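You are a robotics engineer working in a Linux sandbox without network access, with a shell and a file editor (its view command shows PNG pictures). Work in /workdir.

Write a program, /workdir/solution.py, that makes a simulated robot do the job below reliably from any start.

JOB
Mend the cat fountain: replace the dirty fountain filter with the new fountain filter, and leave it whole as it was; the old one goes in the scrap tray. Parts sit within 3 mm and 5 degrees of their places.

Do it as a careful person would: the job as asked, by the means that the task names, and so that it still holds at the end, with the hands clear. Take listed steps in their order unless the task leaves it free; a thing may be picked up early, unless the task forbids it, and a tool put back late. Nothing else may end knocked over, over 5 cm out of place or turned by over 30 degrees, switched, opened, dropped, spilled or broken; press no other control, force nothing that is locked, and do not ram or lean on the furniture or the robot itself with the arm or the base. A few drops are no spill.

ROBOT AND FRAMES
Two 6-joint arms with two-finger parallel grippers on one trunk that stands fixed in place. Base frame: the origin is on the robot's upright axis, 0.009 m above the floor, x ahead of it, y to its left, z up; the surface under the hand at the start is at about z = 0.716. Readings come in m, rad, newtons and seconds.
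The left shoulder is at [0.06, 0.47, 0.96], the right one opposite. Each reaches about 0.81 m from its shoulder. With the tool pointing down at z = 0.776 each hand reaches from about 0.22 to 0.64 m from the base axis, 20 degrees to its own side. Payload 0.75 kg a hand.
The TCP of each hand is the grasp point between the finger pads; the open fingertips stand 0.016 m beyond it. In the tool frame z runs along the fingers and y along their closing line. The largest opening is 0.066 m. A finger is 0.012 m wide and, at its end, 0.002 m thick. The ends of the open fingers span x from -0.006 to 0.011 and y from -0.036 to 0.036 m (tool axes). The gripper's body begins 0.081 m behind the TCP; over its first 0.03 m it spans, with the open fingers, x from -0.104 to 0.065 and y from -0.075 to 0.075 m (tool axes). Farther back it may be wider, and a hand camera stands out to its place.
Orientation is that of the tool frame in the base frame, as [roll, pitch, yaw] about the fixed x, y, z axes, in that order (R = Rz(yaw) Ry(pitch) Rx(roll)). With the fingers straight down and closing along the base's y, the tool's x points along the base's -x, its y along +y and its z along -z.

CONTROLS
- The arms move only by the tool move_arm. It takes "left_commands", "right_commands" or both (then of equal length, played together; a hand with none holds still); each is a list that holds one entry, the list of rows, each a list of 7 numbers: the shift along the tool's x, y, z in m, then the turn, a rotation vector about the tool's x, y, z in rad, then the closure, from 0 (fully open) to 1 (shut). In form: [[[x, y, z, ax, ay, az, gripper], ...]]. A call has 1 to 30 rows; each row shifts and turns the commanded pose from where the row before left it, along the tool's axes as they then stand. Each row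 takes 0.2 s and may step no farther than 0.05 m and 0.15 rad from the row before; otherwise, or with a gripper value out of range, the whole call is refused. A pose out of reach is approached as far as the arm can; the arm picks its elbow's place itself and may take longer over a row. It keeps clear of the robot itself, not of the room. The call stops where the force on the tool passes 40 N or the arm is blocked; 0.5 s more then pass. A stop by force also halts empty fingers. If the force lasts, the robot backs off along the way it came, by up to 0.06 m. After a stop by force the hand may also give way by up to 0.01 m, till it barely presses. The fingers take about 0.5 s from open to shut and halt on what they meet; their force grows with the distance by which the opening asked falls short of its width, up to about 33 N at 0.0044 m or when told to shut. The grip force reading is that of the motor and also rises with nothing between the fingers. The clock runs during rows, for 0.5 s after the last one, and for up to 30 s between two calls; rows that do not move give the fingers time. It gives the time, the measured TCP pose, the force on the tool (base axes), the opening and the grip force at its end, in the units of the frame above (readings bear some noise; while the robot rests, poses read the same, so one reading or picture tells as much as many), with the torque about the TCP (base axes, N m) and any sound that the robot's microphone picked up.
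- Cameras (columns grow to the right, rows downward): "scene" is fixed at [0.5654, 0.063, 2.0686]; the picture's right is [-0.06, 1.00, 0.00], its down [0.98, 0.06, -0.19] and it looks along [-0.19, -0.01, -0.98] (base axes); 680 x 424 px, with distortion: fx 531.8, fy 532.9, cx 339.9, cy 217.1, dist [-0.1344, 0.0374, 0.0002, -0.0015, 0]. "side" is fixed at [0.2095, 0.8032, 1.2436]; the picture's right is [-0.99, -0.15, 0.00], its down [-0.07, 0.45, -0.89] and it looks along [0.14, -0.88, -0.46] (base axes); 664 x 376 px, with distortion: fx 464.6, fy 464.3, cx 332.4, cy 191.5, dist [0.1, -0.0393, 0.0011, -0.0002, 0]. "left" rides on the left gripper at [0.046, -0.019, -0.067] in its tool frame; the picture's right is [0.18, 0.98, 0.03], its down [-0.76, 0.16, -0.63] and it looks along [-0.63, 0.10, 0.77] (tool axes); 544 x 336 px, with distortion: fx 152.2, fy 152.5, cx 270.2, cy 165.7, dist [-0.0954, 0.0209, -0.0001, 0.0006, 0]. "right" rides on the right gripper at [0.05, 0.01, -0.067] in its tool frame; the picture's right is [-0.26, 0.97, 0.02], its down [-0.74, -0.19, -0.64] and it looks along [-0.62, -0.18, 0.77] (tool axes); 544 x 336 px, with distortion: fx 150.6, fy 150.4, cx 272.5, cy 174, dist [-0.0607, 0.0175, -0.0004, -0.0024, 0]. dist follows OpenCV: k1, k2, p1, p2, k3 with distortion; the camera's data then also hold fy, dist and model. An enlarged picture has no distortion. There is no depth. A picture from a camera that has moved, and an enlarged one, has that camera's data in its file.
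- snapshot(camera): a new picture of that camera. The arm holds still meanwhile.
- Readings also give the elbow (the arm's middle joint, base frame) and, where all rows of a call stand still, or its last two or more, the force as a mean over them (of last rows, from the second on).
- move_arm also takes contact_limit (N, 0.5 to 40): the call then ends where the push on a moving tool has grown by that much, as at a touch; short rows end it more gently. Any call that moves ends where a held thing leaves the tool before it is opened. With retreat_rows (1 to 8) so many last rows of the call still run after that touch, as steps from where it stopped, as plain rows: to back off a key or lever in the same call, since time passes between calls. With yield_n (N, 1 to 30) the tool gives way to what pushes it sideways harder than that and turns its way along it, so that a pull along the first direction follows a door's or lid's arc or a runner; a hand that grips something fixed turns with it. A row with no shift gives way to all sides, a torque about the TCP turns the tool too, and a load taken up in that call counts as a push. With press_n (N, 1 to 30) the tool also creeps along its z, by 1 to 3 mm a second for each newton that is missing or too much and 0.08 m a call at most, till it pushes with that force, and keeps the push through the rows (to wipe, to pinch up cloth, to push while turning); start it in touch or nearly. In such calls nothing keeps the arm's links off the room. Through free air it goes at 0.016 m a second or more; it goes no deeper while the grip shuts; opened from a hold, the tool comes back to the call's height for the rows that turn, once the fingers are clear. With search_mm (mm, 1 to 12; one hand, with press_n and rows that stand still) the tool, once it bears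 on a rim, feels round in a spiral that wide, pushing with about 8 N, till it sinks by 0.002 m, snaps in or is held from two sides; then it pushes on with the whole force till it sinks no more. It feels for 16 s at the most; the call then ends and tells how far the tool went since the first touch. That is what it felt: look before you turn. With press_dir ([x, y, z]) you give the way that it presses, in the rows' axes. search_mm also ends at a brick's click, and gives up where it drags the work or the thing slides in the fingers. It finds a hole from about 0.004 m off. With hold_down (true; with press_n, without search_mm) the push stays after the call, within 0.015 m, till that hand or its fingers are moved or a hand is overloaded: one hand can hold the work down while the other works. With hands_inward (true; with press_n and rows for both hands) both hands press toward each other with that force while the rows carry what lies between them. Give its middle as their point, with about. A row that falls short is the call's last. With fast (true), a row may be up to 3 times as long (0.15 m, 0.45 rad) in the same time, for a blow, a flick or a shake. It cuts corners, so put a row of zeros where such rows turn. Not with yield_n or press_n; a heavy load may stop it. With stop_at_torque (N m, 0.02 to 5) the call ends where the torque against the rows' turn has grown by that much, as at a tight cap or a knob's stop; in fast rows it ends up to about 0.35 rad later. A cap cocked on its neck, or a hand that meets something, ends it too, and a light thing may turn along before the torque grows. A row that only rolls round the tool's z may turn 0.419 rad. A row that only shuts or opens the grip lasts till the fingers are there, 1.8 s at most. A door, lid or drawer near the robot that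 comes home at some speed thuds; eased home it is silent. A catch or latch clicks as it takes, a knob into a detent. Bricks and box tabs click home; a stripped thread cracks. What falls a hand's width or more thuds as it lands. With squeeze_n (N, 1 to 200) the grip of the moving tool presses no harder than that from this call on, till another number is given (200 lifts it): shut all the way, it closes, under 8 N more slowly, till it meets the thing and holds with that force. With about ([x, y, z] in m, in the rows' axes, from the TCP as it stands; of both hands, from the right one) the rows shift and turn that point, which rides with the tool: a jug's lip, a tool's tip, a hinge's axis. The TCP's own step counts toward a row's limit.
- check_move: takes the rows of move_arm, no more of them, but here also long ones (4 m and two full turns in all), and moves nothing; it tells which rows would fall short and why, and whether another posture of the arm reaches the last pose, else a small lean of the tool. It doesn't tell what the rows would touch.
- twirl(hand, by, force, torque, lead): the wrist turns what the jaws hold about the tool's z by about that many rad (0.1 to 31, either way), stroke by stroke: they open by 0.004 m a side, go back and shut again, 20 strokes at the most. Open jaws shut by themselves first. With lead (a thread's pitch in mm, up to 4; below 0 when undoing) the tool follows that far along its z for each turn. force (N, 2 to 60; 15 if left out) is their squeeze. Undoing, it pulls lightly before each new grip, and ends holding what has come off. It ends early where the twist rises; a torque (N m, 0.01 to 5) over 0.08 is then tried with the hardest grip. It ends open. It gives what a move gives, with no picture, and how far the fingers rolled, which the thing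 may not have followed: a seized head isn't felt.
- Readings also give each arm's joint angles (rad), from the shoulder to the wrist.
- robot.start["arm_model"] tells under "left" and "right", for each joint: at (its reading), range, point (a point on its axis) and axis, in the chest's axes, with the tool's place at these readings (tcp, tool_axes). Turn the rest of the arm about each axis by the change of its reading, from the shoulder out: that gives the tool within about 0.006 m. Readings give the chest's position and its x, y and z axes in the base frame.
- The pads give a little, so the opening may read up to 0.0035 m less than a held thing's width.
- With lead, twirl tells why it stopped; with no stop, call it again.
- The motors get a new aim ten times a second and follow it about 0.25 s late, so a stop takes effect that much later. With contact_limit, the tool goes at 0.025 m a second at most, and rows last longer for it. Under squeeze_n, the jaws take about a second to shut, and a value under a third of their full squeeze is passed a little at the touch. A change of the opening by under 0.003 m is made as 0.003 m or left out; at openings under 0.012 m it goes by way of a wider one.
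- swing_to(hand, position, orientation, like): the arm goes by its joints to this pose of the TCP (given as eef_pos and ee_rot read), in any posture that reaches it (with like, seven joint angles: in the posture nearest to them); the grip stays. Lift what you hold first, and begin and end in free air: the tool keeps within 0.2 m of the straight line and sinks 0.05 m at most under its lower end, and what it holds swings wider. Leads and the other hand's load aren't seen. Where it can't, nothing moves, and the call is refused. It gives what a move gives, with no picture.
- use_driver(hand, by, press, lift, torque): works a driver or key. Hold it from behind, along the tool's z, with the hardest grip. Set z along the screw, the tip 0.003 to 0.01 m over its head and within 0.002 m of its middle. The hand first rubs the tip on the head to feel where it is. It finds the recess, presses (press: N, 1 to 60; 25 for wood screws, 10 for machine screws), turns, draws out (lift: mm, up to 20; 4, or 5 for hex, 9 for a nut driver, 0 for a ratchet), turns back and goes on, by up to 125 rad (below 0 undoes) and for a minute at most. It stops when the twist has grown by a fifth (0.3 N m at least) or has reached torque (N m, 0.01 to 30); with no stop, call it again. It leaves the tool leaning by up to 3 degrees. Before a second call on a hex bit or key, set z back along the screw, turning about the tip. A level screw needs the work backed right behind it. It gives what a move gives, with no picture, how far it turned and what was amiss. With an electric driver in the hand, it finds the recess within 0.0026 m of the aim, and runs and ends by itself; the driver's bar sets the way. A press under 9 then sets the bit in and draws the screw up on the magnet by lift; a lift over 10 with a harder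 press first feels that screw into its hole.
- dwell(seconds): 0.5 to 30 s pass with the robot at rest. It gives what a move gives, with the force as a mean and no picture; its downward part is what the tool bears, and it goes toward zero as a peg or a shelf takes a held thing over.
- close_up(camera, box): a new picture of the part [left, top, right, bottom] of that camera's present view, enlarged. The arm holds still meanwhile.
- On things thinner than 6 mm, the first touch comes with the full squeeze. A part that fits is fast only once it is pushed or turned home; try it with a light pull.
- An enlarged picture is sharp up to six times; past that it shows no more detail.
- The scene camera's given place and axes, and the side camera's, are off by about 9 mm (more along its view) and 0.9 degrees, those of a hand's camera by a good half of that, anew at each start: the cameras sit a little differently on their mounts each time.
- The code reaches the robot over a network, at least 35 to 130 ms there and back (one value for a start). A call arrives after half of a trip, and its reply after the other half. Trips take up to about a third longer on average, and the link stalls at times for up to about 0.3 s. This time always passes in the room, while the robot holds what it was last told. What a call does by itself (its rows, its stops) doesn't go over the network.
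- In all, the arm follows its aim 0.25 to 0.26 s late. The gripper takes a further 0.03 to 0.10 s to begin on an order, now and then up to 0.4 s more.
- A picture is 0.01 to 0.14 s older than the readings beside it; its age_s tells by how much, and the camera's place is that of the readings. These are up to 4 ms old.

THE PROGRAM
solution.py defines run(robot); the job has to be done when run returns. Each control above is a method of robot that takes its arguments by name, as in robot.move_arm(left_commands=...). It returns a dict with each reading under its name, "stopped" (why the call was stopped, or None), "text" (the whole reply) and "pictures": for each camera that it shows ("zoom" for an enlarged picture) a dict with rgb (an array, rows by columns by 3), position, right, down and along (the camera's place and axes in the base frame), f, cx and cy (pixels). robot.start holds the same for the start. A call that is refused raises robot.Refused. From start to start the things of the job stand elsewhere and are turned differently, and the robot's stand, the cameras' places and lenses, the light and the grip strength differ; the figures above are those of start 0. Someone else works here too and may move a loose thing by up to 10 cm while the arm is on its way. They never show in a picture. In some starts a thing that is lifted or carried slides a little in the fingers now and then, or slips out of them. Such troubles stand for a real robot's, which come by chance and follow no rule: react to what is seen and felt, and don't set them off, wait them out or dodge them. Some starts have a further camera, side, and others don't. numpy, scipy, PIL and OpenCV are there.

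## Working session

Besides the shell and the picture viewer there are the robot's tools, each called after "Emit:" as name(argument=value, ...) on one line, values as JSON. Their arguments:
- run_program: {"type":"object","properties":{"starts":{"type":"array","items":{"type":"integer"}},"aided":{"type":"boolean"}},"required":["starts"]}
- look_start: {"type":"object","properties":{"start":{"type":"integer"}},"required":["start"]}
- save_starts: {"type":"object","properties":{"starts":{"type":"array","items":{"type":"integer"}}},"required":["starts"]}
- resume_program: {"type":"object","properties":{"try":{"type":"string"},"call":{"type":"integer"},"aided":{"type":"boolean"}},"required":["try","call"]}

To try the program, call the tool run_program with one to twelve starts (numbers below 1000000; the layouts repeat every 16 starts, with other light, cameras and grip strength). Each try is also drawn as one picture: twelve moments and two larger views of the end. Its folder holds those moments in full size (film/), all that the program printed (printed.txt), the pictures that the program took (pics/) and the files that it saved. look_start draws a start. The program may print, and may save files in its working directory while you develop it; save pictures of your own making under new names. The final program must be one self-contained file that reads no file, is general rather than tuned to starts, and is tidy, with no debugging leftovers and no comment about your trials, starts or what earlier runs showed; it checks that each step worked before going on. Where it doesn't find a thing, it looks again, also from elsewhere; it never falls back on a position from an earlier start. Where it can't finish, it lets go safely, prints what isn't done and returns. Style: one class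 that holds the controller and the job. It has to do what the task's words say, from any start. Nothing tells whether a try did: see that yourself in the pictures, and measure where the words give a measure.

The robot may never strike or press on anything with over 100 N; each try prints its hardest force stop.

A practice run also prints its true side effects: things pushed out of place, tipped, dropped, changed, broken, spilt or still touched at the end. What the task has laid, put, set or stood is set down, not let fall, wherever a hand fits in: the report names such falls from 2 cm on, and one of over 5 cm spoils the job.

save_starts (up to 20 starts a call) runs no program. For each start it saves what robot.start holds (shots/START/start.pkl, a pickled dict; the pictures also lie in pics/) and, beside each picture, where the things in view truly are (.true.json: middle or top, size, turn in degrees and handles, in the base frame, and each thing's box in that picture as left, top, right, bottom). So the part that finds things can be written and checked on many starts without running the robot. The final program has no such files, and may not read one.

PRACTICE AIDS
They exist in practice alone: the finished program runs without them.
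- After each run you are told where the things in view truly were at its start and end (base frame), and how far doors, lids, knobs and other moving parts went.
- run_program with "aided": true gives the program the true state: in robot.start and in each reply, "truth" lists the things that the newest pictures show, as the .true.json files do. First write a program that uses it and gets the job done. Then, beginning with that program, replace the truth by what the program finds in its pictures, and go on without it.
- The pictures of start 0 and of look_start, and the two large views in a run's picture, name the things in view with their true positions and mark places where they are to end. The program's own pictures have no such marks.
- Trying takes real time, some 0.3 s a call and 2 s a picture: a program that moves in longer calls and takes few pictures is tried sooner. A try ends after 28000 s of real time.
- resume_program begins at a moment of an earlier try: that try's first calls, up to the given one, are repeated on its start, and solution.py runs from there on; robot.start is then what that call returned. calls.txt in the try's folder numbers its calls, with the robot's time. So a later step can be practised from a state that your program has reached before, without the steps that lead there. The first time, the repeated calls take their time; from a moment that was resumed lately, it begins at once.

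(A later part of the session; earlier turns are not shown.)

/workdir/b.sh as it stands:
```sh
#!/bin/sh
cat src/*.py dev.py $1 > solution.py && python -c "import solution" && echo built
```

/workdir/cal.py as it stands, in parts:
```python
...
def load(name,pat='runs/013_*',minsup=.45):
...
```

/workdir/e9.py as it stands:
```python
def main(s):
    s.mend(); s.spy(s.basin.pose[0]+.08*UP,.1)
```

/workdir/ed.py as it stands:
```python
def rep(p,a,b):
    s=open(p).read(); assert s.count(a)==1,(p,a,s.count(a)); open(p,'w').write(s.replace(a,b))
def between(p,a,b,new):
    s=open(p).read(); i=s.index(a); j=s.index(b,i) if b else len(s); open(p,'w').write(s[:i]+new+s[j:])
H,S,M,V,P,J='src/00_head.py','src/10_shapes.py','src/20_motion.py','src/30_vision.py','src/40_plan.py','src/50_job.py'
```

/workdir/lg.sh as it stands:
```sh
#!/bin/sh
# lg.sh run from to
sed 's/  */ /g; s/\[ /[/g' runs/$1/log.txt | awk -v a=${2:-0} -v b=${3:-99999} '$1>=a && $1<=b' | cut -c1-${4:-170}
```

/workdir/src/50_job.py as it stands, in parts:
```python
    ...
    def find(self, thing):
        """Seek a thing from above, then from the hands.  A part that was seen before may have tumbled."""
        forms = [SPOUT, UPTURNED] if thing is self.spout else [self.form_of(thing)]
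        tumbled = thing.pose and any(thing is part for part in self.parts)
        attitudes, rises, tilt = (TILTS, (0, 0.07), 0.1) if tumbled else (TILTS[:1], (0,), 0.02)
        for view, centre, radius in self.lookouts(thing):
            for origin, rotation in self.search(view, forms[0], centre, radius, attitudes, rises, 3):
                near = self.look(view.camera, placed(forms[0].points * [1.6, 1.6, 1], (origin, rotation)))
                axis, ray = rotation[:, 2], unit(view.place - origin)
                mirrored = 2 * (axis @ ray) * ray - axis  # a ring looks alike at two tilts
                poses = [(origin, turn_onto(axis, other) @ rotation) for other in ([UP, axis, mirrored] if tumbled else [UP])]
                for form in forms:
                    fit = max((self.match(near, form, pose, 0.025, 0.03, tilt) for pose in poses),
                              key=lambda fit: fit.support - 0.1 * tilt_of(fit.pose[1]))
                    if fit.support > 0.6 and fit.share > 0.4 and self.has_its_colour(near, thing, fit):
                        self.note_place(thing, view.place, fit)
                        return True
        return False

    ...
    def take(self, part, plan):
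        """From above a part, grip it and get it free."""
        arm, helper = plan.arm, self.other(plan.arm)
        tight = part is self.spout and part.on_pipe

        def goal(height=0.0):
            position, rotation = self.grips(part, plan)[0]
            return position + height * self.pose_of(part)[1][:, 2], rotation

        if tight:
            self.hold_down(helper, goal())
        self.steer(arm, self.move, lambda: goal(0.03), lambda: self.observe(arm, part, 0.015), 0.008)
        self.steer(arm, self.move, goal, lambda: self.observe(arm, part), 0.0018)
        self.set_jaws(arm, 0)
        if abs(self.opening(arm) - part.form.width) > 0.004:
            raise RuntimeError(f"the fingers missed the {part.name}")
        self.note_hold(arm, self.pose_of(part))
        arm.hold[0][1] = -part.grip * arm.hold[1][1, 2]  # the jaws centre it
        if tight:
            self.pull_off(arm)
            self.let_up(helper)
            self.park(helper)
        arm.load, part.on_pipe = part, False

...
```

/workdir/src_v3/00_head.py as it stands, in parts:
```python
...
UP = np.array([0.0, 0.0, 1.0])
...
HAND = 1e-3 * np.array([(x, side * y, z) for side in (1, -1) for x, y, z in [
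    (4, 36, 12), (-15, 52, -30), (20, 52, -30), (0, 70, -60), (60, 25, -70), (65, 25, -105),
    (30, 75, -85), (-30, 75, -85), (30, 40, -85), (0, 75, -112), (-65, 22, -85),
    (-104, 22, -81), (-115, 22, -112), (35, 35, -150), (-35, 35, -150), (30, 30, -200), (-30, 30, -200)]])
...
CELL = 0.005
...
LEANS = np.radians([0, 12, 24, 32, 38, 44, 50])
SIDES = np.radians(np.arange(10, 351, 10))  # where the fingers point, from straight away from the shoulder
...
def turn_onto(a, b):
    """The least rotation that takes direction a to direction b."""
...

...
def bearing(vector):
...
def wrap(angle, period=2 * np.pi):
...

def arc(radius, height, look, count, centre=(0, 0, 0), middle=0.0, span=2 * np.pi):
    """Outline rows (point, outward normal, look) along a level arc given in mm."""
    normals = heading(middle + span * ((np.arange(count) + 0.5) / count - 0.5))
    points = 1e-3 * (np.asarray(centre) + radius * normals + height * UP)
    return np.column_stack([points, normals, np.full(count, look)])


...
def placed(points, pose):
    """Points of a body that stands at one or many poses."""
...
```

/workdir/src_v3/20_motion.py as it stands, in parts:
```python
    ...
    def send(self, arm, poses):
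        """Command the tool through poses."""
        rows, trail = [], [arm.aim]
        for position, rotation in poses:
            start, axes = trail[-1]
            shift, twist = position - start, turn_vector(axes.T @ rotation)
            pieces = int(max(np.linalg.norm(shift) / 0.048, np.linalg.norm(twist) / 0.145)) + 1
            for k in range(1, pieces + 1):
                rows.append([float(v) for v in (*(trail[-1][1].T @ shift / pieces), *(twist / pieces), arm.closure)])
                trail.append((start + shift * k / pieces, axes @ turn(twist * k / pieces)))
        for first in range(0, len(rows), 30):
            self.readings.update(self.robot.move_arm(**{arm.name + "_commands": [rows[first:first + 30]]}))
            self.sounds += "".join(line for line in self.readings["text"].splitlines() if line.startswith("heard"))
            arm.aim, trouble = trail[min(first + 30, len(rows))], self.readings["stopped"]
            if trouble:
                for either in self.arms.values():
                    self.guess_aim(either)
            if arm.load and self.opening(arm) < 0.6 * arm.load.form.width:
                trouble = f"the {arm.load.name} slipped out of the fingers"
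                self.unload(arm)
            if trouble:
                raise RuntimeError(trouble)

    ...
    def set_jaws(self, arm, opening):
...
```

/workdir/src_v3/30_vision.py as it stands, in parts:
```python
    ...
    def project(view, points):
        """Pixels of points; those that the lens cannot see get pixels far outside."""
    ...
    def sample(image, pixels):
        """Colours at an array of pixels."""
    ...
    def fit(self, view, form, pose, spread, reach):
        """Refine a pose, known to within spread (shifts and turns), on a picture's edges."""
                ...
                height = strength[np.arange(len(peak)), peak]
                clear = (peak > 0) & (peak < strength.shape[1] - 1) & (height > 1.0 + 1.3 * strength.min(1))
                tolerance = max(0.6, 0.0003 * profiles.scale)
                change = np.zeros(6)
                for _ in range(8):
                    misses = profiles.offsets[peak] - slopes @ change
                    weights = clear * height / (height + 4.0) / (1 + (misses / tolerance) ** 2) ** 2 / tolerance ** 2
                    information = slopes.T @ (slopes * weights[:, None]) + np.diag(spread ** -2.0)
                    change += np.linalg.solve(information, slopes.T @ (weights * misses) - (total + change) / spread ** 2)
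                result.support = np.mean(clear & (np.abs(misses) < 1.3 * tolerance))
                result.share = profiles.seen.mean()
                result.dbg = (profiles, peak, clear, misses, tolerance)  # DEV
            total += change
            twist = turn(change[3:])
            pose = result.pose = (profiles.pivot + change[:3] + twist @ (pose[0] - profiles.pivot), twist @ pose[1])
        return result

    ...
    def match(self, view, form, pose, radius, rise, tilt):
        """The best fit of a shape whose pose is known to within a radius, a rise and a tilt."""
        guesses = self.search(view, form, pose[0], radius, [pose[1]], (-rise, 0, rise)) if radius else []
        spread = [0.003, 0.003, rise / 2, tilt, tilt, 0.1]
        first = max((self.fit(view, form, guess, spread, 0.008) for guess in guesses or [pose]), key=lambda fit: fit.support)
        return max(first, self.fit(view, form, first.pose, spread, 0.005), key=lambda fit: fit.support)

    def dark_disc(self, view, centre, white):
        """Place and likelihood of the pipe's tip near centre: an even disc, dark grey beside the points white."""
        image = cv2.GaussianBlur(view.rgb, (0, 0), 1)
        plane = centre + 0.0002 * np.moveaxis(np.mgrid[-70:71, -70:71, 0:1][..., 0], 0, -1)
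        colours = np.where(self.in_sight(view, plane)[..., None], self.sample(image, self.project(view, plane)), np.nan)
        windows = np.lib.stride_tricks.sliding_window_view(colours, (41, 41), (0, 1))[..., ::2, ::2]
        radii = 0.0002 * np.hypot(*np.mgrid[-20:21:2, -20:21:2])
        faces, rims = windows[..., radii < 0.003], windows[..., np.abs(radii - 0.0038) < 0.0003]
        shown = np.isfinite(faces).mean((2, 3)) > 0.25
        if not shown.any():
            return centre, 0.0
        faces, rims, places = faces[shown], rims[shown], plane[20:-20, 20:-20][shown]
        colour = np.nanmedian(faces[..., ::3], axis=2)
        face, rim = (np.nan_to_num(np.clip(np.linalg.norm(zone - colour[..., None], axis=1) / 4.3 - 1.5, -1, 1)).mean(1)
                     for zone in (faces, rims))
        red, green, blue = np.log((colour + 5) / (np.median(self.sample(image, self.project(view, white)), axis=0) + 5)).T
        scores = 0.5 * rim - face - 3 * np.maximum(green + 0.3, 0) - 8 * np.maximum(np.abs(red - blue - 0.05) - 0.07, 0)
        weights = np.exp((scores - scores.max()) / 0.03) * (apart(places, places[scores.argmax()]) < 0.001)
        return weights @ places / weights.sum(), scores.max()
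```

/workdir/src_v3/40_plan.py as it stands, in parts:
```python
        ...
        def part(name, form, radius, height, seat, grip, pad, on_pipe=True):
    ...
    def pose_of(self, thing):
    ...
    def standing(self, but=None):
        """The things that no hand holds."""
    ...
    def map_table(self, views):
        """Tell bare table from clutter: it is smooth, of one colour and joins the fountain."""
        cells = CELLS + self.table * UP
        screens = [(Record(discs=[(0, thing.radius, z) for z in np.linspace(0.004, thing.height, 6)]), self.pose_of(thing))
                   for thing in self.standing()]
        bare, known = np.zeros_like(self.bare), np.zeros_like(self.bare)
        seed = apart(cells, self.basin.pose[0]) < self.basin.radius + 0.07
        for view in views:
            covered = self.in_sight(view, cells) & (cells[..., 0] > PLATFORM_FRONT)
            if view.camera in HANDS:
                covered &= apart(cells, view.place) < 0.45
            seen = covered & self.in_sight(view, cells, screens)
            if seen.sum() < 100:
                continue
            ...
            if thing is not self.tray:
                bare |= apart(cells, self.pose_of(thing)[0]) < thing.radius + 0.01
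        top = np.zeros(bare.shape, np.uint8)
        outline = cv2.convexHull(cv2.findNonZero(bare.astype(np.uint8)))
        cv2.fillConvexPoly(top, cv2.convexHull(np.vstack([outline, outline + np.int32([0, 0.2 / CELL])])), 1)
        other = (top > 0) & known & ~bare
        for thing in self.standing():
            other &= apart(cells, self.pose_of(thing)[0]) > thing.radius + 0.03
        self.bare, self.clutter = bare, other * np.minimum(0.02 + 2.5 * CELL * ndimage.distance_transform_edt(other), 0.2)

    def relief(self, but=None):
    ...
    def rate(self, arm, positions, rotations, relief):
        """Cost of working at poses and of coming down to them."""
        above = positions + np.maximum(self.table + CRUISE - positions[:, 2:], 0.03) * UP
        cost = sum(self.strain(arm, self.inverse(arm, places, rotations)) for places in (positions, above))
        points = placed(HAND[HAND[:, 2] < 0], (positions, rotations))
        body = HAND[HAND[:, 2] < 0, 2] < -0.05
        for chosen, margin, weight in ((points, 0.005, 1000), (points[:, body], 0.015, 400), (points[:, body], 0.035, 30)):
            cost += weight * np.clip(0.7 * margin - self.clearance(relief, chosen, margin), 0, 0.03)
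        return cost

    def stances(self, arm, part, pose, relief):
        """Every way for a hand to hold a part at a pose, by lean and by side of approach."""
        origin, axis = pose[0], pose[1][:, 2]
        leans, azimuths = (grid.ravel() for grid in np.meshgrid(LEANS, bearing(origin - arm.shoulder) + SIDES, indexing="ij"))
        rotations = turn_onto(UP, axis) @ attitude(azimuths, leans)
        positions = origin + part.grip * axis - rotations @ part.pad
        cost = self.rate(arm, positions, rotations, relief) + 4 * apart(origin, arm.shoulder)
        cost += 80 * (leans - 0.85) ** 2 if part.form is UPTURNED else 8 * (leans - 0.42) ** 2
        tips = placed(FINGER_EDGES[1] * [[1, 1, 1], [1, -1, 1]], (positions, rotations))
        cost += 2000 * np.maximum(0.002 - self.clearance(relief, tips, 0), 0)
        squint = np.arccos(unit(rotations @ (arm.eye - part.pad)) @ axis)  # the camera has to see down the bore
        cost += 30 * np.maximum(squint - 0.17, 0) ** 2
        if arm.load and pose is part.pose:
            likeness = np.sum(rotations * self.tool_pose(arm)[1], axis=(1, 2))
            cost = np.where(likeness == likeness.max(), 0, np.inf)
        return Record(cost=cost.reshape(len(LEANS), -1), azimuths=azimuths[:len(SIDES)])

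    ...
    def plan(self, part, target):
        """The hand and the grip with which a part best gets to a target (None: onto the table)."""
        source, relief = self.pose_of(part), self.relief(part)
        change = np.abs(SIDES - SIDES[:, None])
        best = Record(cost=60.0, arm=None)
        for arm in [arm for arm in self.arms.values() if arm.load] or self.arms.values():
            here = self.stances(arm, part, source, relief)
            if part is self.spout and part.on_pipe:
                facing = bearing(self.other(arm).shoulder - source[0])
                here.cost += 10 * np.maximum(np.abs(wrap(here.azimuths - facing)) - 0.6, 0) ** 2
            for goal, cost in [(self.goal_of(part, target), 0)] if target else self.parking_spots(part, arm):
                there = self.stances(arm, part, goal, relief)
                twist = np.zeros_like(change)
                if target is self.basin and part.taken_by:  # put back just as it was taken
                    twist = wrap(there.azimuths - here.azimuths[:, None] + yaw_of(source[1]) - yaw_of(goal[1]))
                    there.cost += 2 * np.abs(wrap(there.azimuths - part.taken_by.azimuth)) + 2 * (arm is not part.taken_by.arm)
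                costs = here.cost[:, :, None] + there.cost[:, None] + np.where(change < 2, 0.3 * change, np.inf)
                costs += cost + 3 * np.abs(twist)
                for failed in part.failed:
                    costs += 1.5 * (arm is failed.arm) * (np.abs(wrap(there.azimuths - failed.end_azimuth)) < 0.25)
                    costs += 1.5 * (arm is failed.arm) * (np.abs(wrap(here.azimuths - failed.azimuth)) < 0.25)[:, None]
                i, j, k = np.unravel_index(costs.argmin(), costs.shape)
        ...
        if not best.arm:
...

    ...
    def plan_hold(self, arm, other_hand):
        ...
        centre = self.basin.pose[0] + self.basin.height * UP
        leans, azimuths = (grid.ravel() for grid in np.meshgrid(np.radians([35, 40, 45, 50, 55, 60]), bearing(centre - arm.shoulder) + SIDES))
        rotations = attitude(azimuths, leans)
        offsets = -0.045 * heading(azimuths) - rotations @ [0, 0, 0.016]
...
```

```bash
cd /workdir && ./lg.sh 035_start201 370 436 135 | grep -v -E "fix|travel" | cut -c1-125
```

```text
370.4 tip 83 1.47 d [0.2 -0.6] off [-0.6 1.4 24.7]
370.4 IN [-0.6 1.4 24.7] [0. 0. 0.]
377.9 HEIGHT [-0.1 -0.1 6.8]
378.9 mv l by [0. 0. -1.] err [0.2 -0.1 0.9] 0.2 F [2.3 -7.1 10.3] w 38.5 [0. 0. 0.] 
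380.1 jaws l w 65.9 0.1 moved [-0.8 -0.4 -1.3] F [1.8 -4.8 3.5] 
381.9 mv l by [0. 0. 40.] err [0.4 0. 3.9] 0.6 F [0.3 -0.2 -8.7] w 65.9 
381.9 see 84 COVERED 0.91/0.84 COVERED 0.30/0.87 COVERED 0.90/0.84 d [2.9 2.4 7.3] skew [4.2 -4.6]
381.9 PROUD 12.4
383.5 mv l by [4.1 3.1 -11.6] err [0.5 -1.3 3.3] 0.7 F [-7.1 12.3 2. ] w 65.9 
383.5 see 85 COVERED 0.87/0.82 COVERED 0.85/0.83 COVERED 0.86/0.82 d [-0. -0.7 -0.1] skew [4. -4.6]
385.2 mv l by [-0.5 0.6 -33.4] err [-2.1 0.6 -2.3] 0.4 F [-2.6 3.9 5. ] w 65.9 
385.2 see 86 COVERED 0.92/0.71 COVERED 0.92/0.71 d [-2.1 -1.5 -0.3] skew [4. -4.5]
386.6 mv l by [0. -2.2 2. ] err [0.4 -2.4 2.3] 0.4 F [-3.4 9.1 -3.4] w 65.9 
386.6 see 87 COVERED 0.87/0.72 COVERED 0.87/0.72 d [-0. 0.4 0.4] skew [4. -4.5]
387.8 mv l by [-0.4 2.8 -2. ] err [0.1 -1.7 2.6] 0.4 F [7.7 -17.4 -5.8] w 65.9 
387.8 see 88 COVERED 0.90/0.72 COVERED 0.91/0.72 d [0.4 -0.2 -0.1] skew [4. -4.5]
389.1 mv l by [0.3 1.5 -2.7] err [-0.3 0.7 -0. ] 0.2 F [1.5 -5.4 4.5] w 65.9 
389.1 see 89 COVERED 0.92/0.72 COVERED 0.93/0.72 d [-0.1 -0.1 -0.1] skew [4. -4.4]
391.0 jaws l w 38.2 33.0 moved [0. -0.3 0. ] F [0.5 -4.6 6.2] 
392.2 mv l by [0. 0. 8.] err [-0.3 1.2 -2.7] 0.5 F [-0.1 0.9 -10.3] w 38.2 [0. 0. 0.] 
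393.5 mv l by [2.2 0.6 4.1] err [-2.8 -0.9 -2.2] 0.7 F [-8.2 14.2 -0.3] w 38.2 
399.0 mv l by [0. 0. -1.] err [0. 0. 0.9] 0.1 F [2.2 -7.4 10.1] w 38.2 [0. 0. 0.] 
400.2 jaws l w 65.9 0.1 moved [-0.4 -0.2 -1.5] F [1.3 -3.3 6.1] 
402.1 mv l by [0. 0. 40.] err [-0.4 -0.4 0.9] 0.1 F [0.5 0.7 -8.5] w 65.9 
402.1 see 90 COVERED 0.80/0.83 COVERED 0.84/0.84 COVERED 0.84/0.84 d [-2.4 1.2 -2.7] skew [2.6 0.7]
402.1 PROUD 7.7
403.4 mv l by [-1.3 1.6 -10. ] err [0.2 -0.5 0.3] 0.4 F [2.7 -2.7 5.8] w 65.9 
403.4 see 91 COVERED 0.85/0.83 COVERED 0.83/0.83 COVERED 0.85/0.83 d [0.3 -0.1 0.2] skew [2.9 0.7]
405.1 mv l by [0.1 0.4 -30.1] err [-0.9 -0.2 0.5] 0.2 F [1.9 -4.2 5.4] w 65.9 
405.1 see 92 COVERED 0.88/0.71 COVERED 0.88/0.71 d [1.2 -0.4 -0.3] skew [2.8 0.9]
406.4 mv l by [2.1 -0.2 -0.8] err [0.2 -0.1 -1.3] 0.2 F [-7.1 14.7 3.5] w 65.9 
406.4 see 93 COVERED 0.90/0.71 COVERED 0.90/0.71 d [0. -0.2 0.1] skew [2.8 0.9]
407.8 jaws l w 38.2 32.9 moved [0.3 -0.4 0.1] F [-7.6 13.1 4.4] 
409.0 mv l by [0. 0. 8.] err [-1.4 0.2 -3.9] 0.5 F [3.4 -6.7 -10.5] w 38.2 [0. 0. 0.] 
410.5 mv l by [4.7 3.1 5.1] err [-2.2 -1. -2.5] 0.3 F [7.3 -20.5 -7.3] w 38.2 
415.1 mv l by [0. 0. -1.] err [-0.1 -0.1 1. ] 0.2 F [0.4 0. 7.9] w 38.2 [0. 0. 0.] 
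416.3 jaws l w 65.9 0.0 moved [0.5 0.5 -0.9] F [0.6 0.3 6.2] 
418.1 mv l by [0. 0. 40.] err [0.2 1.4 2.2] 0.5 F [-0.1 -0.5 -9.2] w 65.9 
418.1 see 94 COVERED 0.82/0.83 COVERED 0.79/0.83 COVERED 0.83/0.83 d [-2.1 2.6 1.2] skew [4.2 0.2]
418.1 PROUD 8.8
419.5 mv l by [-2.8 0.6 -10.7] err [1.6 1.8 -0.2] 0.2 F [5.4 -10.9 0.5] w 65.9 
419.5 see 95 COVERED 0.84/0.82 COVERED 0.84/0.82 COVERED 0.83/0.82 d [0.9 -0.4 0.6] skew [4.2 0.3]
421.3 mv l by [-0.7 -2.1 -29.2] err [-0.7 -1.4 0.9] 0.3 F [1.8 -2.7 5.3] w 65.9 
421.3 see 96 COVERED 0.89/0.71 COVERED 0.89/0.71 d [0.9 -1. -0.7] skew [4.2 0.4]
423.3 jaws l w 38.2 32.8 moved [-0.2 -0.4 -0.5] F [1.6 -2.1 6.2] 
424.5 mv l by [0. 0. 8.] err [-0.8 0.9 -4.2] 0.4 F [-0.2 0.7 -10.6] w 38.2 [0. 0. 0.] 
425.7 mv l by [4.8 1.9 5.1] err [-3. -0.8 -3.2] 0.4 F [7.5 -21.3 -8.8] w 38.2 
430.3 mv l by [0. 0. -1.] err [-0.3 -0.1 0.7] 0.2 F [-3.6 8.1 4.3] w 38.2 [0. 0. 0.] 
431.6 jaws l w 65.9 0.2 moved [0.8 -1.1 0.3] F [1.6 -2.8 5.9] 
433.4 mv l by [0. 0. 40.] err [1. 0. 1.9] 0.4 F [-0.3 0.3 -8.4] w 65.9 
433.4 see 97 COVERED 0.87/0.83 COVERED 0.84/0.83 COVERED 0.86/0.83 d [-0.4 -0.2 -3.8] skew [2.1 -1.9]
433.4 PROUD 3.2
433.4 PLAN flower spout left cost 4.3 [24. -110. -117.7] [353.3 10. 827.6]
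434.7 jaws l w 65.9 0.1 moved [0. 0. 0.] F [0.7 1. -8.5] 
435.9 mv l by [0. 0. 40.] err [0. -0.3 1. ] 0.2 F [0.8 1.2 -8.1] w 65.9 
```

```bash
cd /workdir && cat > slips.py <<'E'
import pickle,sys,glob
sys.path.insert(0,'.')
from solution import *
for d in sorted(sum([glob.glob(f'runs/{a}_*') for a in sys.argv[1:]],[])):
    try: L=open(d+'/log.txt').read().split('\n')
    except Exception: continue
    T=[(float(l.split()[0]),l) for l in L if 'slipped' in l]
    if not T: continue
    raw,arms=pickle.load(open(d+'/raw.pkl','rb'))
    for t,l in T:
        print(d,l)
        i=max(k for k,x in enumerate(raw) if x[3]['time']<t); n=raw[i][0]
        for x in raw[i:i+4]:
            r=x[3]; print('   ',x[0][0],r['time'],r[n+'_eef_pos'],r[n+'_contact_force'],r[n+'_gripper_width'],[l[:60] for l in r['text'].split('\n') if not l.startswith(('right','chest','left','time'))])
E
python slips.py 024 029 030 034 035
```

```text
runs/024_start0 363.3 MISHAP the cover slipped out of the fingers
    l 360.1 [0.4034, 0.4245, 0.7443] [5.8, -2.3, -1.6] 0.0384 []
    l 364.8 [0.4039, 0.4249, 0.8535] [-0.1, -1.1, 0.5] 0.066 []
    l 366.0 [0.4026, 0.425, 0.8873] [-1.6, 0.7, -8.6] 0.066 []
    l 369.3 [0.2698, 0.5189, 1.0814] [1.3, -1.1, -9.5] 0.066 []
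runs/024_start1 117.4 MISHAP the cover slipped out of the fingers
    r 115.5 [0.431, -0.1529, 0.8826] [-1.8, -0.5, -8.5] 0.0284 []
    l 118.5 [0.4309, -0.1526, 0.8847] [-5.2, -3.2, -1.1] 0.0 []
    r 120.7 [0.4315, -0.1532, 0.8848] [2.0, -0.1, 1.1] 0.0656 []
    r 121.7 [0.4319, -0.1529, 0.8946] [-1.3, -0.3, -10.0] 0.0656 []
runs/024_start1 151.0 MISHAP the cover slipped out of the fingers
    r 148.6 [0.4268, -0.1457, 0.8192] [-1.7, -1.6, -0.2] 0.041 []
    l 152.0 [0.4261, -0.1468, 0.8804] [-3.5, -4.3, -1.5] 0.0 []
    r 154.1 [0.4261, -0.1468, 0.8804] [-4.2, -5.4, -1.3] 0.0656 []
    r 155.1 [0.4265, -0.1466, 0.8948] [0.1, 0.2, -8.7] 0.0656 []
runs/024_start1 292.0 MISHAP the new filter slipped out of the fingers
    l 288.7 [0.5365, 0.0143, 0.7503] [10.3, -14.8, -7.1] 0.0294 []
    l 293.3 [0.5379, 0.0148, 0.8756] [4.0, -5.7, 1.4] 0.0656 []
    l 294.3 [0.5387, 0.0143, 0.8929] [0.4, -0.5, -8.7] 0.0656 []
    l 300.1 [0.2704, 0.5201, 1.0773] [10.4, 1.2, 4.2] 0.0656 []
runs/029_start104 307.0 MISHAP the cover slipped out of the fingers
    l 304.2 [0.511, 0.1967, 0.7529] [1.2, 0.0, 4.5] 0.0385 []
    l 308.8 [0.5126, 0.1967, 0.8517] [4.1, -3.5, 0.9] 0.0659 []
    l 310.2 [0.5122, 0.1969, 0.9058] [-1.3, 2.0, -8.9] 0.0659 []
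    l 314.9 [0.2698, 0.5216, 1.0795] [10.1, 1.8, 6.3] 0.0659 []
runs/030_start108 312.7 MISHAP the cover slipped out of the fingers
    l 310.0 [0.3549, 0.1895, 0.745] [-9.7, 5.4, 7.5] 0.0401 []
    l 314.5 [0.3551, 0.1879, 0.8222] [-2.2, 2.0, 0.6] 0.0658 []
    l 315.8 [0.3542, 0.1875, 0.8909] [0.6, -0.3, -9.4] 0.0658 []
    l 323.7 [0.2696, 0.5198, 1.0783] [-3.1, -1.9, -1.2] 0.0658 []
runs/030_start113 130.8 MISHAP the cover slipped out of the fingers
    r 128.2 [0.4311, -0.156, 0.8824] [0.1, -1.1, -11.9] 0.0386 []
    l 132.0 [0.3761, -0.0753, 0.8894] [-4.3, -3.6, -2.6] 0.0 []
    l 133.1 [0.3761, -0.0753, 0.8894] [-3.6, -4.2, -2.7] 0.0 []
    r 135.3 [0.3757, -0.0748, 0.8896] [2.6, 4.7, 0.9] 0.0657 []
runs/034_start129 127.2 MISHAP the cover slipped out of the fingers
    r 124.0 [0.4298, -0.1562, 0.8874] [-0.7, -1.0, -11.9] 0.0385 []
    l 128.4 [0.3165, 0.0264, 0.8933] [0.3, 1.6, 0.0] 0.0 []
    l 129.4 [0.3165, 0.0264, 0.8933] [-0.2, 0.2, 1.0] 0.0 []
    r 131.7 [0.3165, 0.0264, 0.8933] [-0.7, 1.0, -0.6] 0.0659 []
runs/034_start129 377.4 MISHAP the cover slipped out of the fingers
    l 374.7 [0.364, 0.2405, 0.7592] [-2.0, 3.2, 6.2] 0.0407 []
    l 378.8 [0.3628, 0.2407, 0.8378] [-1.1, 1.5, 0.9] 0.0655 []
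    l 380.2 [0.3631, 0.2391, 0.905] [0.5, 1.2, -9.5] 0.0655 []
    l 384.2 [0.2692, 0.5214, 1.0803] [-5.0, -2.2, -3.5] 0.0655 []
runs/035_start205 165.9 MISHAP the dirty filter slipped out of the fingers
    r 163.5 [0.3614, -0.0078, 0.7885] [-9.3, -9.3, 4.4] 0.0292 []
    l 166.8 [0.3569, -0.0166, 0.8408] [3.6, 3.6, -24.6] 0.0084 []
    r 168.2 [0.3604, -0.0099, 0.8722] [5.6, 5.6, -5.0] 0.066 []
    r 169.2 [0.3614, -0.0101, 0.8874] [-0.5, -1.1, -8.0] 0.066 []
```

```bash
cd /workdir && python - <<'E'
from ed import *
rep(J,'''        self.set_jaws(arm, 0)
''','''        self.set_jaws(arm, 0.67 * part.form.width)  # any narrower, and they would seize the pipe after a slip
''')
rep(M,'0.6 * arm.load.form.width','0.8 * arm.load.form.width')
# long lines
rep(V,'''                    change += np.linalg.solve(information, slopes.T @ (weights * misses) - (total + change) / spread ** 2)
''','''                    pull = slopes.T @ (weights * misses) - (total + change) / spread ** 2
                    change += np.linalg.solve(information, pull)
''')
rep(V,'''        first = max((self.fit(view, form, guess, spread, 0.008) for guess in guesses or [pose]), key=lambda fit: fit.support)
''','''        fits = [self.fit(view, form, guess, spread, 0.008) for guess in guesses or [pose]]
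        first = max(fits, key=lambda fit: fit.support)
''')
rep(V,'''        red, green, blue = np.log((colour + 5) / (np.median(self.sample(image, self.project(view, white)), axis=0) + 5)).T
''','''        light = np.median(self.sample(image, self.project(view, white)), axis=0)
        red, green, blue = np.log((colour + 5) / (light + 5)).T
''')
rep(P,'''        screens = [(Record(discs=[(0, thing.radius, z) for z in np.linspace(0.004, thing.height, 6)]), self.pose_of(thing))
                   for thing in self.standing()]
''','''        screens = [(Record(discs=[(0, thing.radius, z) for z in np.linspace(0.004, thing.height, 6)]),
                    self.pose_of(thing)) for thing in self.standing()]
''')
rep(P,'''        self.bare, self.clutter = bare, other * np.minimum(0.02 + 2.5 * CELL * ndimage.distance_transform_edt(other), 0.2)
''','''        self.bare = bare
        self.clutter = other * np.minimum(0.02 + 2.5 * CELL * ndimage.distance_transform_edt(other), 0.2)
''')
rep(P,'''        body = HAND[HAND[:, 2] < 0, 2] < -0.05
        for chosen, margin, weight in ((points, 0.005, 1000), (points[:, body], 0.015, 400), (points[:, body], 0.035, 30)):
''','''        body = placed(HAND[HAND[:, 2] < -0.05], (positions, rotations))
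        for chosen, margin, weight in ((points, 0.005, 1000), (body, 0.015, 400), (body, 0.035, 30)):
''')
rep(P,'''        leans, azimuths = (grid.ravel() for grid in np.meshgrid(LEANS, bearing(origin - arm.shoulder) + SIDES, indexing="ij"))
''','''        leans, azimuths = pairs(LEANS, bearing(origin - arm.shoulder) + SIDES)
''')
rep(P,'''        leans, azimuths = (grid.ravel() for grid in np.meshgrid(np.radians([35, 40, 45, 50, 55, 60]), bearing(centre - arm.shoulder) + SIDES))
''','''        leans, azimuths = pairs(np.radians([35, 40, 45, 50, 55, 60]), bearing(centre - arm.shoulder) + SIDES)
''')
rep(H,'''def arc(radius''','''def pairs(a, b):
    """Two arrays that pair every value of a with every value of b."""
    return np.repeat(a, len(b)), np.tile(b, len(a))


def arc(radius''')
rep(P,'''                    there.cost += 2 * np.abs(wrap(there.azimuths - part.taken_by.azimuth)) + 2 * (arm is not part.taken_by.arm)
''','''                    there.cost += 2 * np.abs(wrap(there.azimuths - part.taken_by.azimuth))
                    there.cost += 2 * (arm is not part.taken_by.arm)
''')
rep(J,'''                poses = [(origin, turn_onto(axis, other) @ rotation) for other in ([UP, axis, mirrored] if tumbled else [UP])]
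''','''                others = [UP, axis, mirrored] if tumbled else [UP]
                poses = [(origin, turn_onto(axis, other) @ rotation) for other in others]
''')
E
cat src/*.py | awk 'length>120'; ./b.sh e9.py; cat e15.py
```

```text
built
def main(s):
    rnd=np.random.default_rng(int(s.robot.start['left_eef_pos'][0]*1e5)+SEED)
    done=set(); carry=s.carry
    def drop(arm,how):
        part=arm.load; s.say('DROP',part.name,how,'at',s.load_pose(arm)[0]*1e3)
        s.set_jaws(arm,FULL_OPENING)
        try: s.set_jaws(arm,0)
        finally:
            v=s.look('scene',part.pose[0]+0.15*AROUND); v.tag='DROP'
            t=s.tr({'flower spout':'spout','cover':'cover','dirty filter':'dirty','new filter':'new'}[part.name]); s.say('TRUE',v.n,t[0]*1e3,t[1].get('tilt'))
    def c(arm,plan):
        key=(arm.load.name,s.fresh.on_pipe)
        if key in done or arm.load.name not in WHICH: return carry(arm,plan)
        done.add(key); how=rnd.choice(HOW); p,R=s.tool_pose(arm); height=s.table+PIPE_TOP+0.026; lift=height-s.load_pose(arm)[0][2]
        s.move(arm,p+lift*UP*(rnd.uniform(.3,1) if how==0 else 1),R)
        if how==1:
            o=s.load_pose(arm)[0]; k=rnd.uniform(.2,1); az=bearing(np.cross(UP,R[:,1]))
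            s.move(arm,*s.tool_for(arm,o+k*(np.r_[plan.goal[0][:2],height]-o),az+k*wrap(plan.end_azimuth-az)))
        drop(arm,how)
        return carry(arm,plan)
    s.carry=c
    s.mend(); s.spy(s.basin.pose[0]+.08*UP,.1)
SEED=1; WHICH=["flower spout","cover","dirty filter","new filter"]; HOW=[1]
```

Emit:
run_program(starts=[205,1,208,209,210,211,212,213], aided=true)

```text
start 205: the program ran to its end; ended at 428 s after 385 calls; force stops 0; side effects: none; picture: runs/036_start205/film.png
truly, at the start (base frame, m): cat fountain basin middle [0.359, -0.004, 0.771], turned -86.0 degrees; new fountain filter middle [0.522, 0.189, 0.731], turned 91.0 degrees; fountain cover middle [0.359, -0.004, 0.799], turned -86.0 degrees; flower spout middle [0.359, -0.004, 0.829], turned -86.0 degrees; scrap top [0.424, -0.228, 0.721], turned -112.0 degrees; scrap tray middle [0.424, -0.228, 0.732], turned -112.0 degrees; leaflet middle [0.624, -0.154, 0.813], turned -108.0 degrees; nose cone middle [0.549, 0.416, 0.727], turned -82.0 degrees
truly, at the end (base frame, m): cat fountain basin middle [0.359, -0.004, 0.771], turned -86.0 degrees; new fountain filter middle [0.36, -0.004, 0.771], turned 62.0 degrees; fountain cover middle [0.36, -0.005, 0.799], turned -88.0 degrees; flower spout middle [0.359, -0.004, 0.829], turned -86.0 degrees; dirty fountain filter middle [0.425, -0.232, 0.735], turned -129.0 degrees; scrap top [0.424, -0.229, 0.721], turned -112.0 degrees
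Mishap: the dirty filter slipped out of the fingers.
The fountain is mended.

start 1: the program ran to its end; ended at 514 s after 452 calls; force stops 0; side effects: none; picture: runs/036_start1/film.png
truly, at the start (base frame, m): cat fountain basin middle [0.435, -0.15, 0.775], turned -90.0 degrees; new fountain filter middle [0.464, 0.003, 0.735], turned 97.0 degrees; fountain cover middle [0.435, -0.15, 0.804], turned -90.0 degrees; flower spout middle [0.435, -0.15, 0.833], turned -90.0 degrees; scrap top [0.356, -0.328, 0.725], turned -95.0 degrees; scrap tray middle [0.356, -0.328, 0.736], turned -95.0 degrees; leaflet middle [0.646, -0.291, 0.817], turned -87.0 degrees; nose cone middle [0.534, 0.346, 0.731], turned -94.0 degrees
truly, at the end (base frame, m): cat fountain basin middle [0.434, -0.148, 0.775], turned -90.0 degrees; new fountain filter middle [0.434, -0.148, 0.775], turned 88.0 degrees; fountain cover middle [0.435, -0.147, 0.804], turned -90.0 degrees; flower spout middle [0.434, -0.148, 0.833], turned -90.0 degrees; dirty fountain filter middle [0.352, -0.328, 0.739], turned -58.0 degrees; scrap top [0.356, -0.328, 0.725], turned -95.0 degrees; scrap tray middle [0.356, -0.328, 0.736], turned -95.0 degrees
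Mishap: the dirty filter slipped out of the fingers.
Mishap: the new filter is not seen as it should be.
The fountain is mended.

start 208: the program ran to its end; ended at 390 s after 315 calls; force stops 0; side effects: none; picture: runs/036_start208/film.png
truly, at the start (base frame, m): cat fountain basin middle [0.458, 0.033, 0.786], turned -103.0 degrees; new fountain filter middle [0.4, 0.239, 0.746], turned 140.0 degrees; fountain cover middle [0.458, 0.033, 0.814], turned -103.0 degrees; flower spout middle [0.458, 0.033, 0.844], turned -103.0 degrees; scrap top [0.525, -0.136, 0.736], turned -85.0 degrees; scrap tray middle [0.525, -0.136, 0.747], turned -85.0 degrees; leaflet middle [0.695, 0.032, 0.828], turned -95.0 degrees
truly, at the end (base frame, m): cat fountain basin middle [0.461, 0.031, 0.786], turned -104.0 degrees; new fountain filter middle [0.462, 0.032, 0.786], turned 106.0 degrees; fountain cover middle [0.462, 0.031, 0.814], turned -104.0 degrees; flower spout middle [0.461, 0.031, 0.844], turned -103.0 degrees; dirty fountain filter middle [0.521, -0.141, 0.75], turned -113.0 degrees; scrap top [0.525, -0.136, 0.736], turned -85.0 degrees
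The fountain is mended.

start 209: the program ran to its end; ended at 519 s after 410 calls; force stops 0; side effects: none; picture: runs/036_start209/film.png
truly, at the start (base frame, m): cat fountain basin middle [0.435, -0.15, 0.778], turned -90.0 degrees; new fountain filter middle [0.464, 0.003, 0.738], turned 97.0 degrees; fountain cover middle [0.435, -0.15, 0.807], turned -90.0 degrees; flower spout middle [0.435, -0.15, 0.836], turned -90.0 degrees; scrap top [0.356, -0.328, 0.729], turned -95.0 degrees; scrap tray middle [0.356, -0.328, 0.74], turned -95.0 degrees; leaflet middle [0.646, -0.291, 0.821], turned -87.0 degrees
truly, at the end (base frame, m): cat fountain basin middle [0.437, -0.149, 0.778], turned -88.0 degrees; new fountain filter middle [0.437, -0.15, 0.778], turned 90.0 degrees; fountain cover middle [0.438, -0.148, 0.807], turned -88.0 degrees; flower spout middle [0.437, -0.149, 0.836], turned -89.0 degrees; dirty fountain filter middle [0.364, -0.323, 0.742], turned -92.0 degrees; scrap top [0.356, -0.328, 0.729], turned -95.0 degrees; scrap tray middle [0.356, -0.328, 0.74], turned -95.0 degrees
Mishap: the new filter is not seen as it should be.
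The fountain is mended.

start 210: the program ran to its end; ended at 429 s after 336 calls; force stops 0; side effects: none; picture: runs/036_start210/film.png
truly, at the start (base frame, m): cat fountain basin middle [0.389, 0.027, 0.781], turned -72.0 degrees; new fountain filter middle [0.312, 0.219, 0.741], turned 85.0 degrees; fountain cover middle [0.389, 0.027, 0.81], turned -72.0 degrees; flower spout middle [0.389, 0.027, 0.84], turned -72.0 degrees; scrap top [0.465, -0.217, 0.732], turned -102.0 degrees; scrap tray middle [0.465, -0.217, 0.743], turned -102.0 degrees; leaflet middle [0.599, 0.043, 0.824], turned -77.0 degrees
truly, at the end (base frame, m): cat fountain basin middle [0.39, 0.025, 0.781], turned -72.0 degrees; new fountain filter middle [0.39, 0.024, 0.781], turned 86.0 degrees; fountain cover middle [0.39, 0.024, 0.81], turned -73.0 degrees; flower spout middle [0.39, 0.025, 0.84], turned -72.0 degrees; dirty fountain filter middle [0.465, -0.216, 0.745], turned -86.0 degrees; scrap top [0.465, -0.217, 0.732], turned -102.0 degrees; nose cone middle [0.542, 0.526, 0.737], turned -85.0 degrees
The fountain is mended.

start 211: the program ran to its end; ended at 435 s after 358 calls; force stops 0; side effects: none; picture: runs/036_start211/film.png
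truly, at the start (base frame, m): cat fountain basin middle [0.425, -0.001, 0.77], turned -115.0 degrees; new fountain filter middle [0.34, 0.19, 0.73], turned 67.0 degrees; fountain cover middle [0.425, -0.001, 0.798], turned -115.0 degrees; flower spout middle [0.425, -0.001, 0.828], turned -115.0 degrees; scrap top [0.389, -0.182, 0.72], turned -107.0 degrees; scrap tray middle [0.389, -0.182, 0.731], turned -107.0 degrees; leaflet middle [0.635, -0.027, 0.812], turned -103.0 degrees
truly, at the end (base frame, m): cat fountain basin middle [0.43, -0.004, 0.77], turned -115.0 degrees; new fountain filter middle [0.431, -0.004, 0.77], turned 75.0 degrees; fountain cover middle [0.43, -0.004, 0.799], turned -99.0 degrees; flower spout middle [0.43, -0.004, 0.828], turned -116.0 degrees; dirty fountain filter middle [0.392, -0.183, 0.734], turned -114.0 degrees; scrap top [0.389, -0.182, 0.72], turned -107.0 degrees
The fountain is mended.

start 212: the program ran to its end; ended at 428 s after 389 calls; force stops 0; side effects: none; picture: runs/036_start212/film.png
truly, at the start (base frame, m): cat fountain basin middle [0.424, -0.008, 0.769], turned -78.0 degrees; new fountain filter middle [0.289, 0.197, 0.729], turned 36.0 degrees; fountain cover middle [0.424, -0.008, 0.798], turned -78.0 degrees; flower spout middle [0.424, -0.008, 0.827], turned -78.0 degrees; scrap top [0.508, -0.181, 0.72], turned -87.0 degrees; scrap tray middle [0.508, -0.181, 0.731], turned -87.0 degrees; leaflet middle [0.629, 0.187, 0.812], turned -91.0 degrees
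truly, at the end (base frame, m): cat fountain basin middle [0.428, -0.009, 0.769], turned -80.0 degrees; new fountain filter middle [0.427, -0.008, 0.769], turned 42.0 degrees; fountain cover middle [0.428, -0.01, 0.798], turned -81.0 degrees; flower spout middle [0.428, -0.009, 0.827], turned -79.0 degrees; dirty fountain filter middle [0.507, -0.185, 0.733], turned -97.0 degrees; scrap top [0.508, -0.182, 0.72], turned -87.0 degrees; nose cone middle [0.424, 0.52, 0.725], turned -106.0 degrees; three-vaned rotor middle [0.45, 0.655, 0.732], turned -64.0 degrees
The fountain is mended.

start 213: the program ran to its end; ended at 457 s after 402 calls; force stops 0; side effects: none; picture: runs/036_start213/film.png
truly, at the start (base frame, m): cat fountain basin middle [0.355, -0.015, 0.77], turned -110.0 degrees; new fountain filter middle [0.372, 0.199, 0.73], turned 22.0 degrees; fountain cover middle [0.355, -0.015, 0.799], turned -110.0 degrees; flower spout middle [0.355, -0.015, 0.829], turned -110.0 degrees; scrap top [0.408, -0.198, 0.721], turned -107.0 degrees; scrap tray middle [0.408, -0.198, 0.732], turned -107.0 degrees; leaflet middle [0.596, 0.077, 0.813], turned -89.0 degrees
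truly, at the end (base frame, m): cat fountain basin middle [0.357, -0.014, 0.77], turned -110.0 degrees; new fountain filter middle [0.356, -0.014, 0.77], turned 12.0 degrees; fountain cover middle [0.356, -0.014, 0.799], turned -113.0 degrees; flower spout middle [0.357, -0.014, 0.829], turned -109.0 degrees; dirty fountain filter middle [0.408, -0.2, 0.734], turned -100.0 degrees; scrap top [0.408, -0.198, 0.721], turned -107.0 degrees; nose cone middle [0.496, 0.442, 0.726], turned -120.0 degrees
Mishap: the cover slipped out of the fingers.
The fountain is mended.
```

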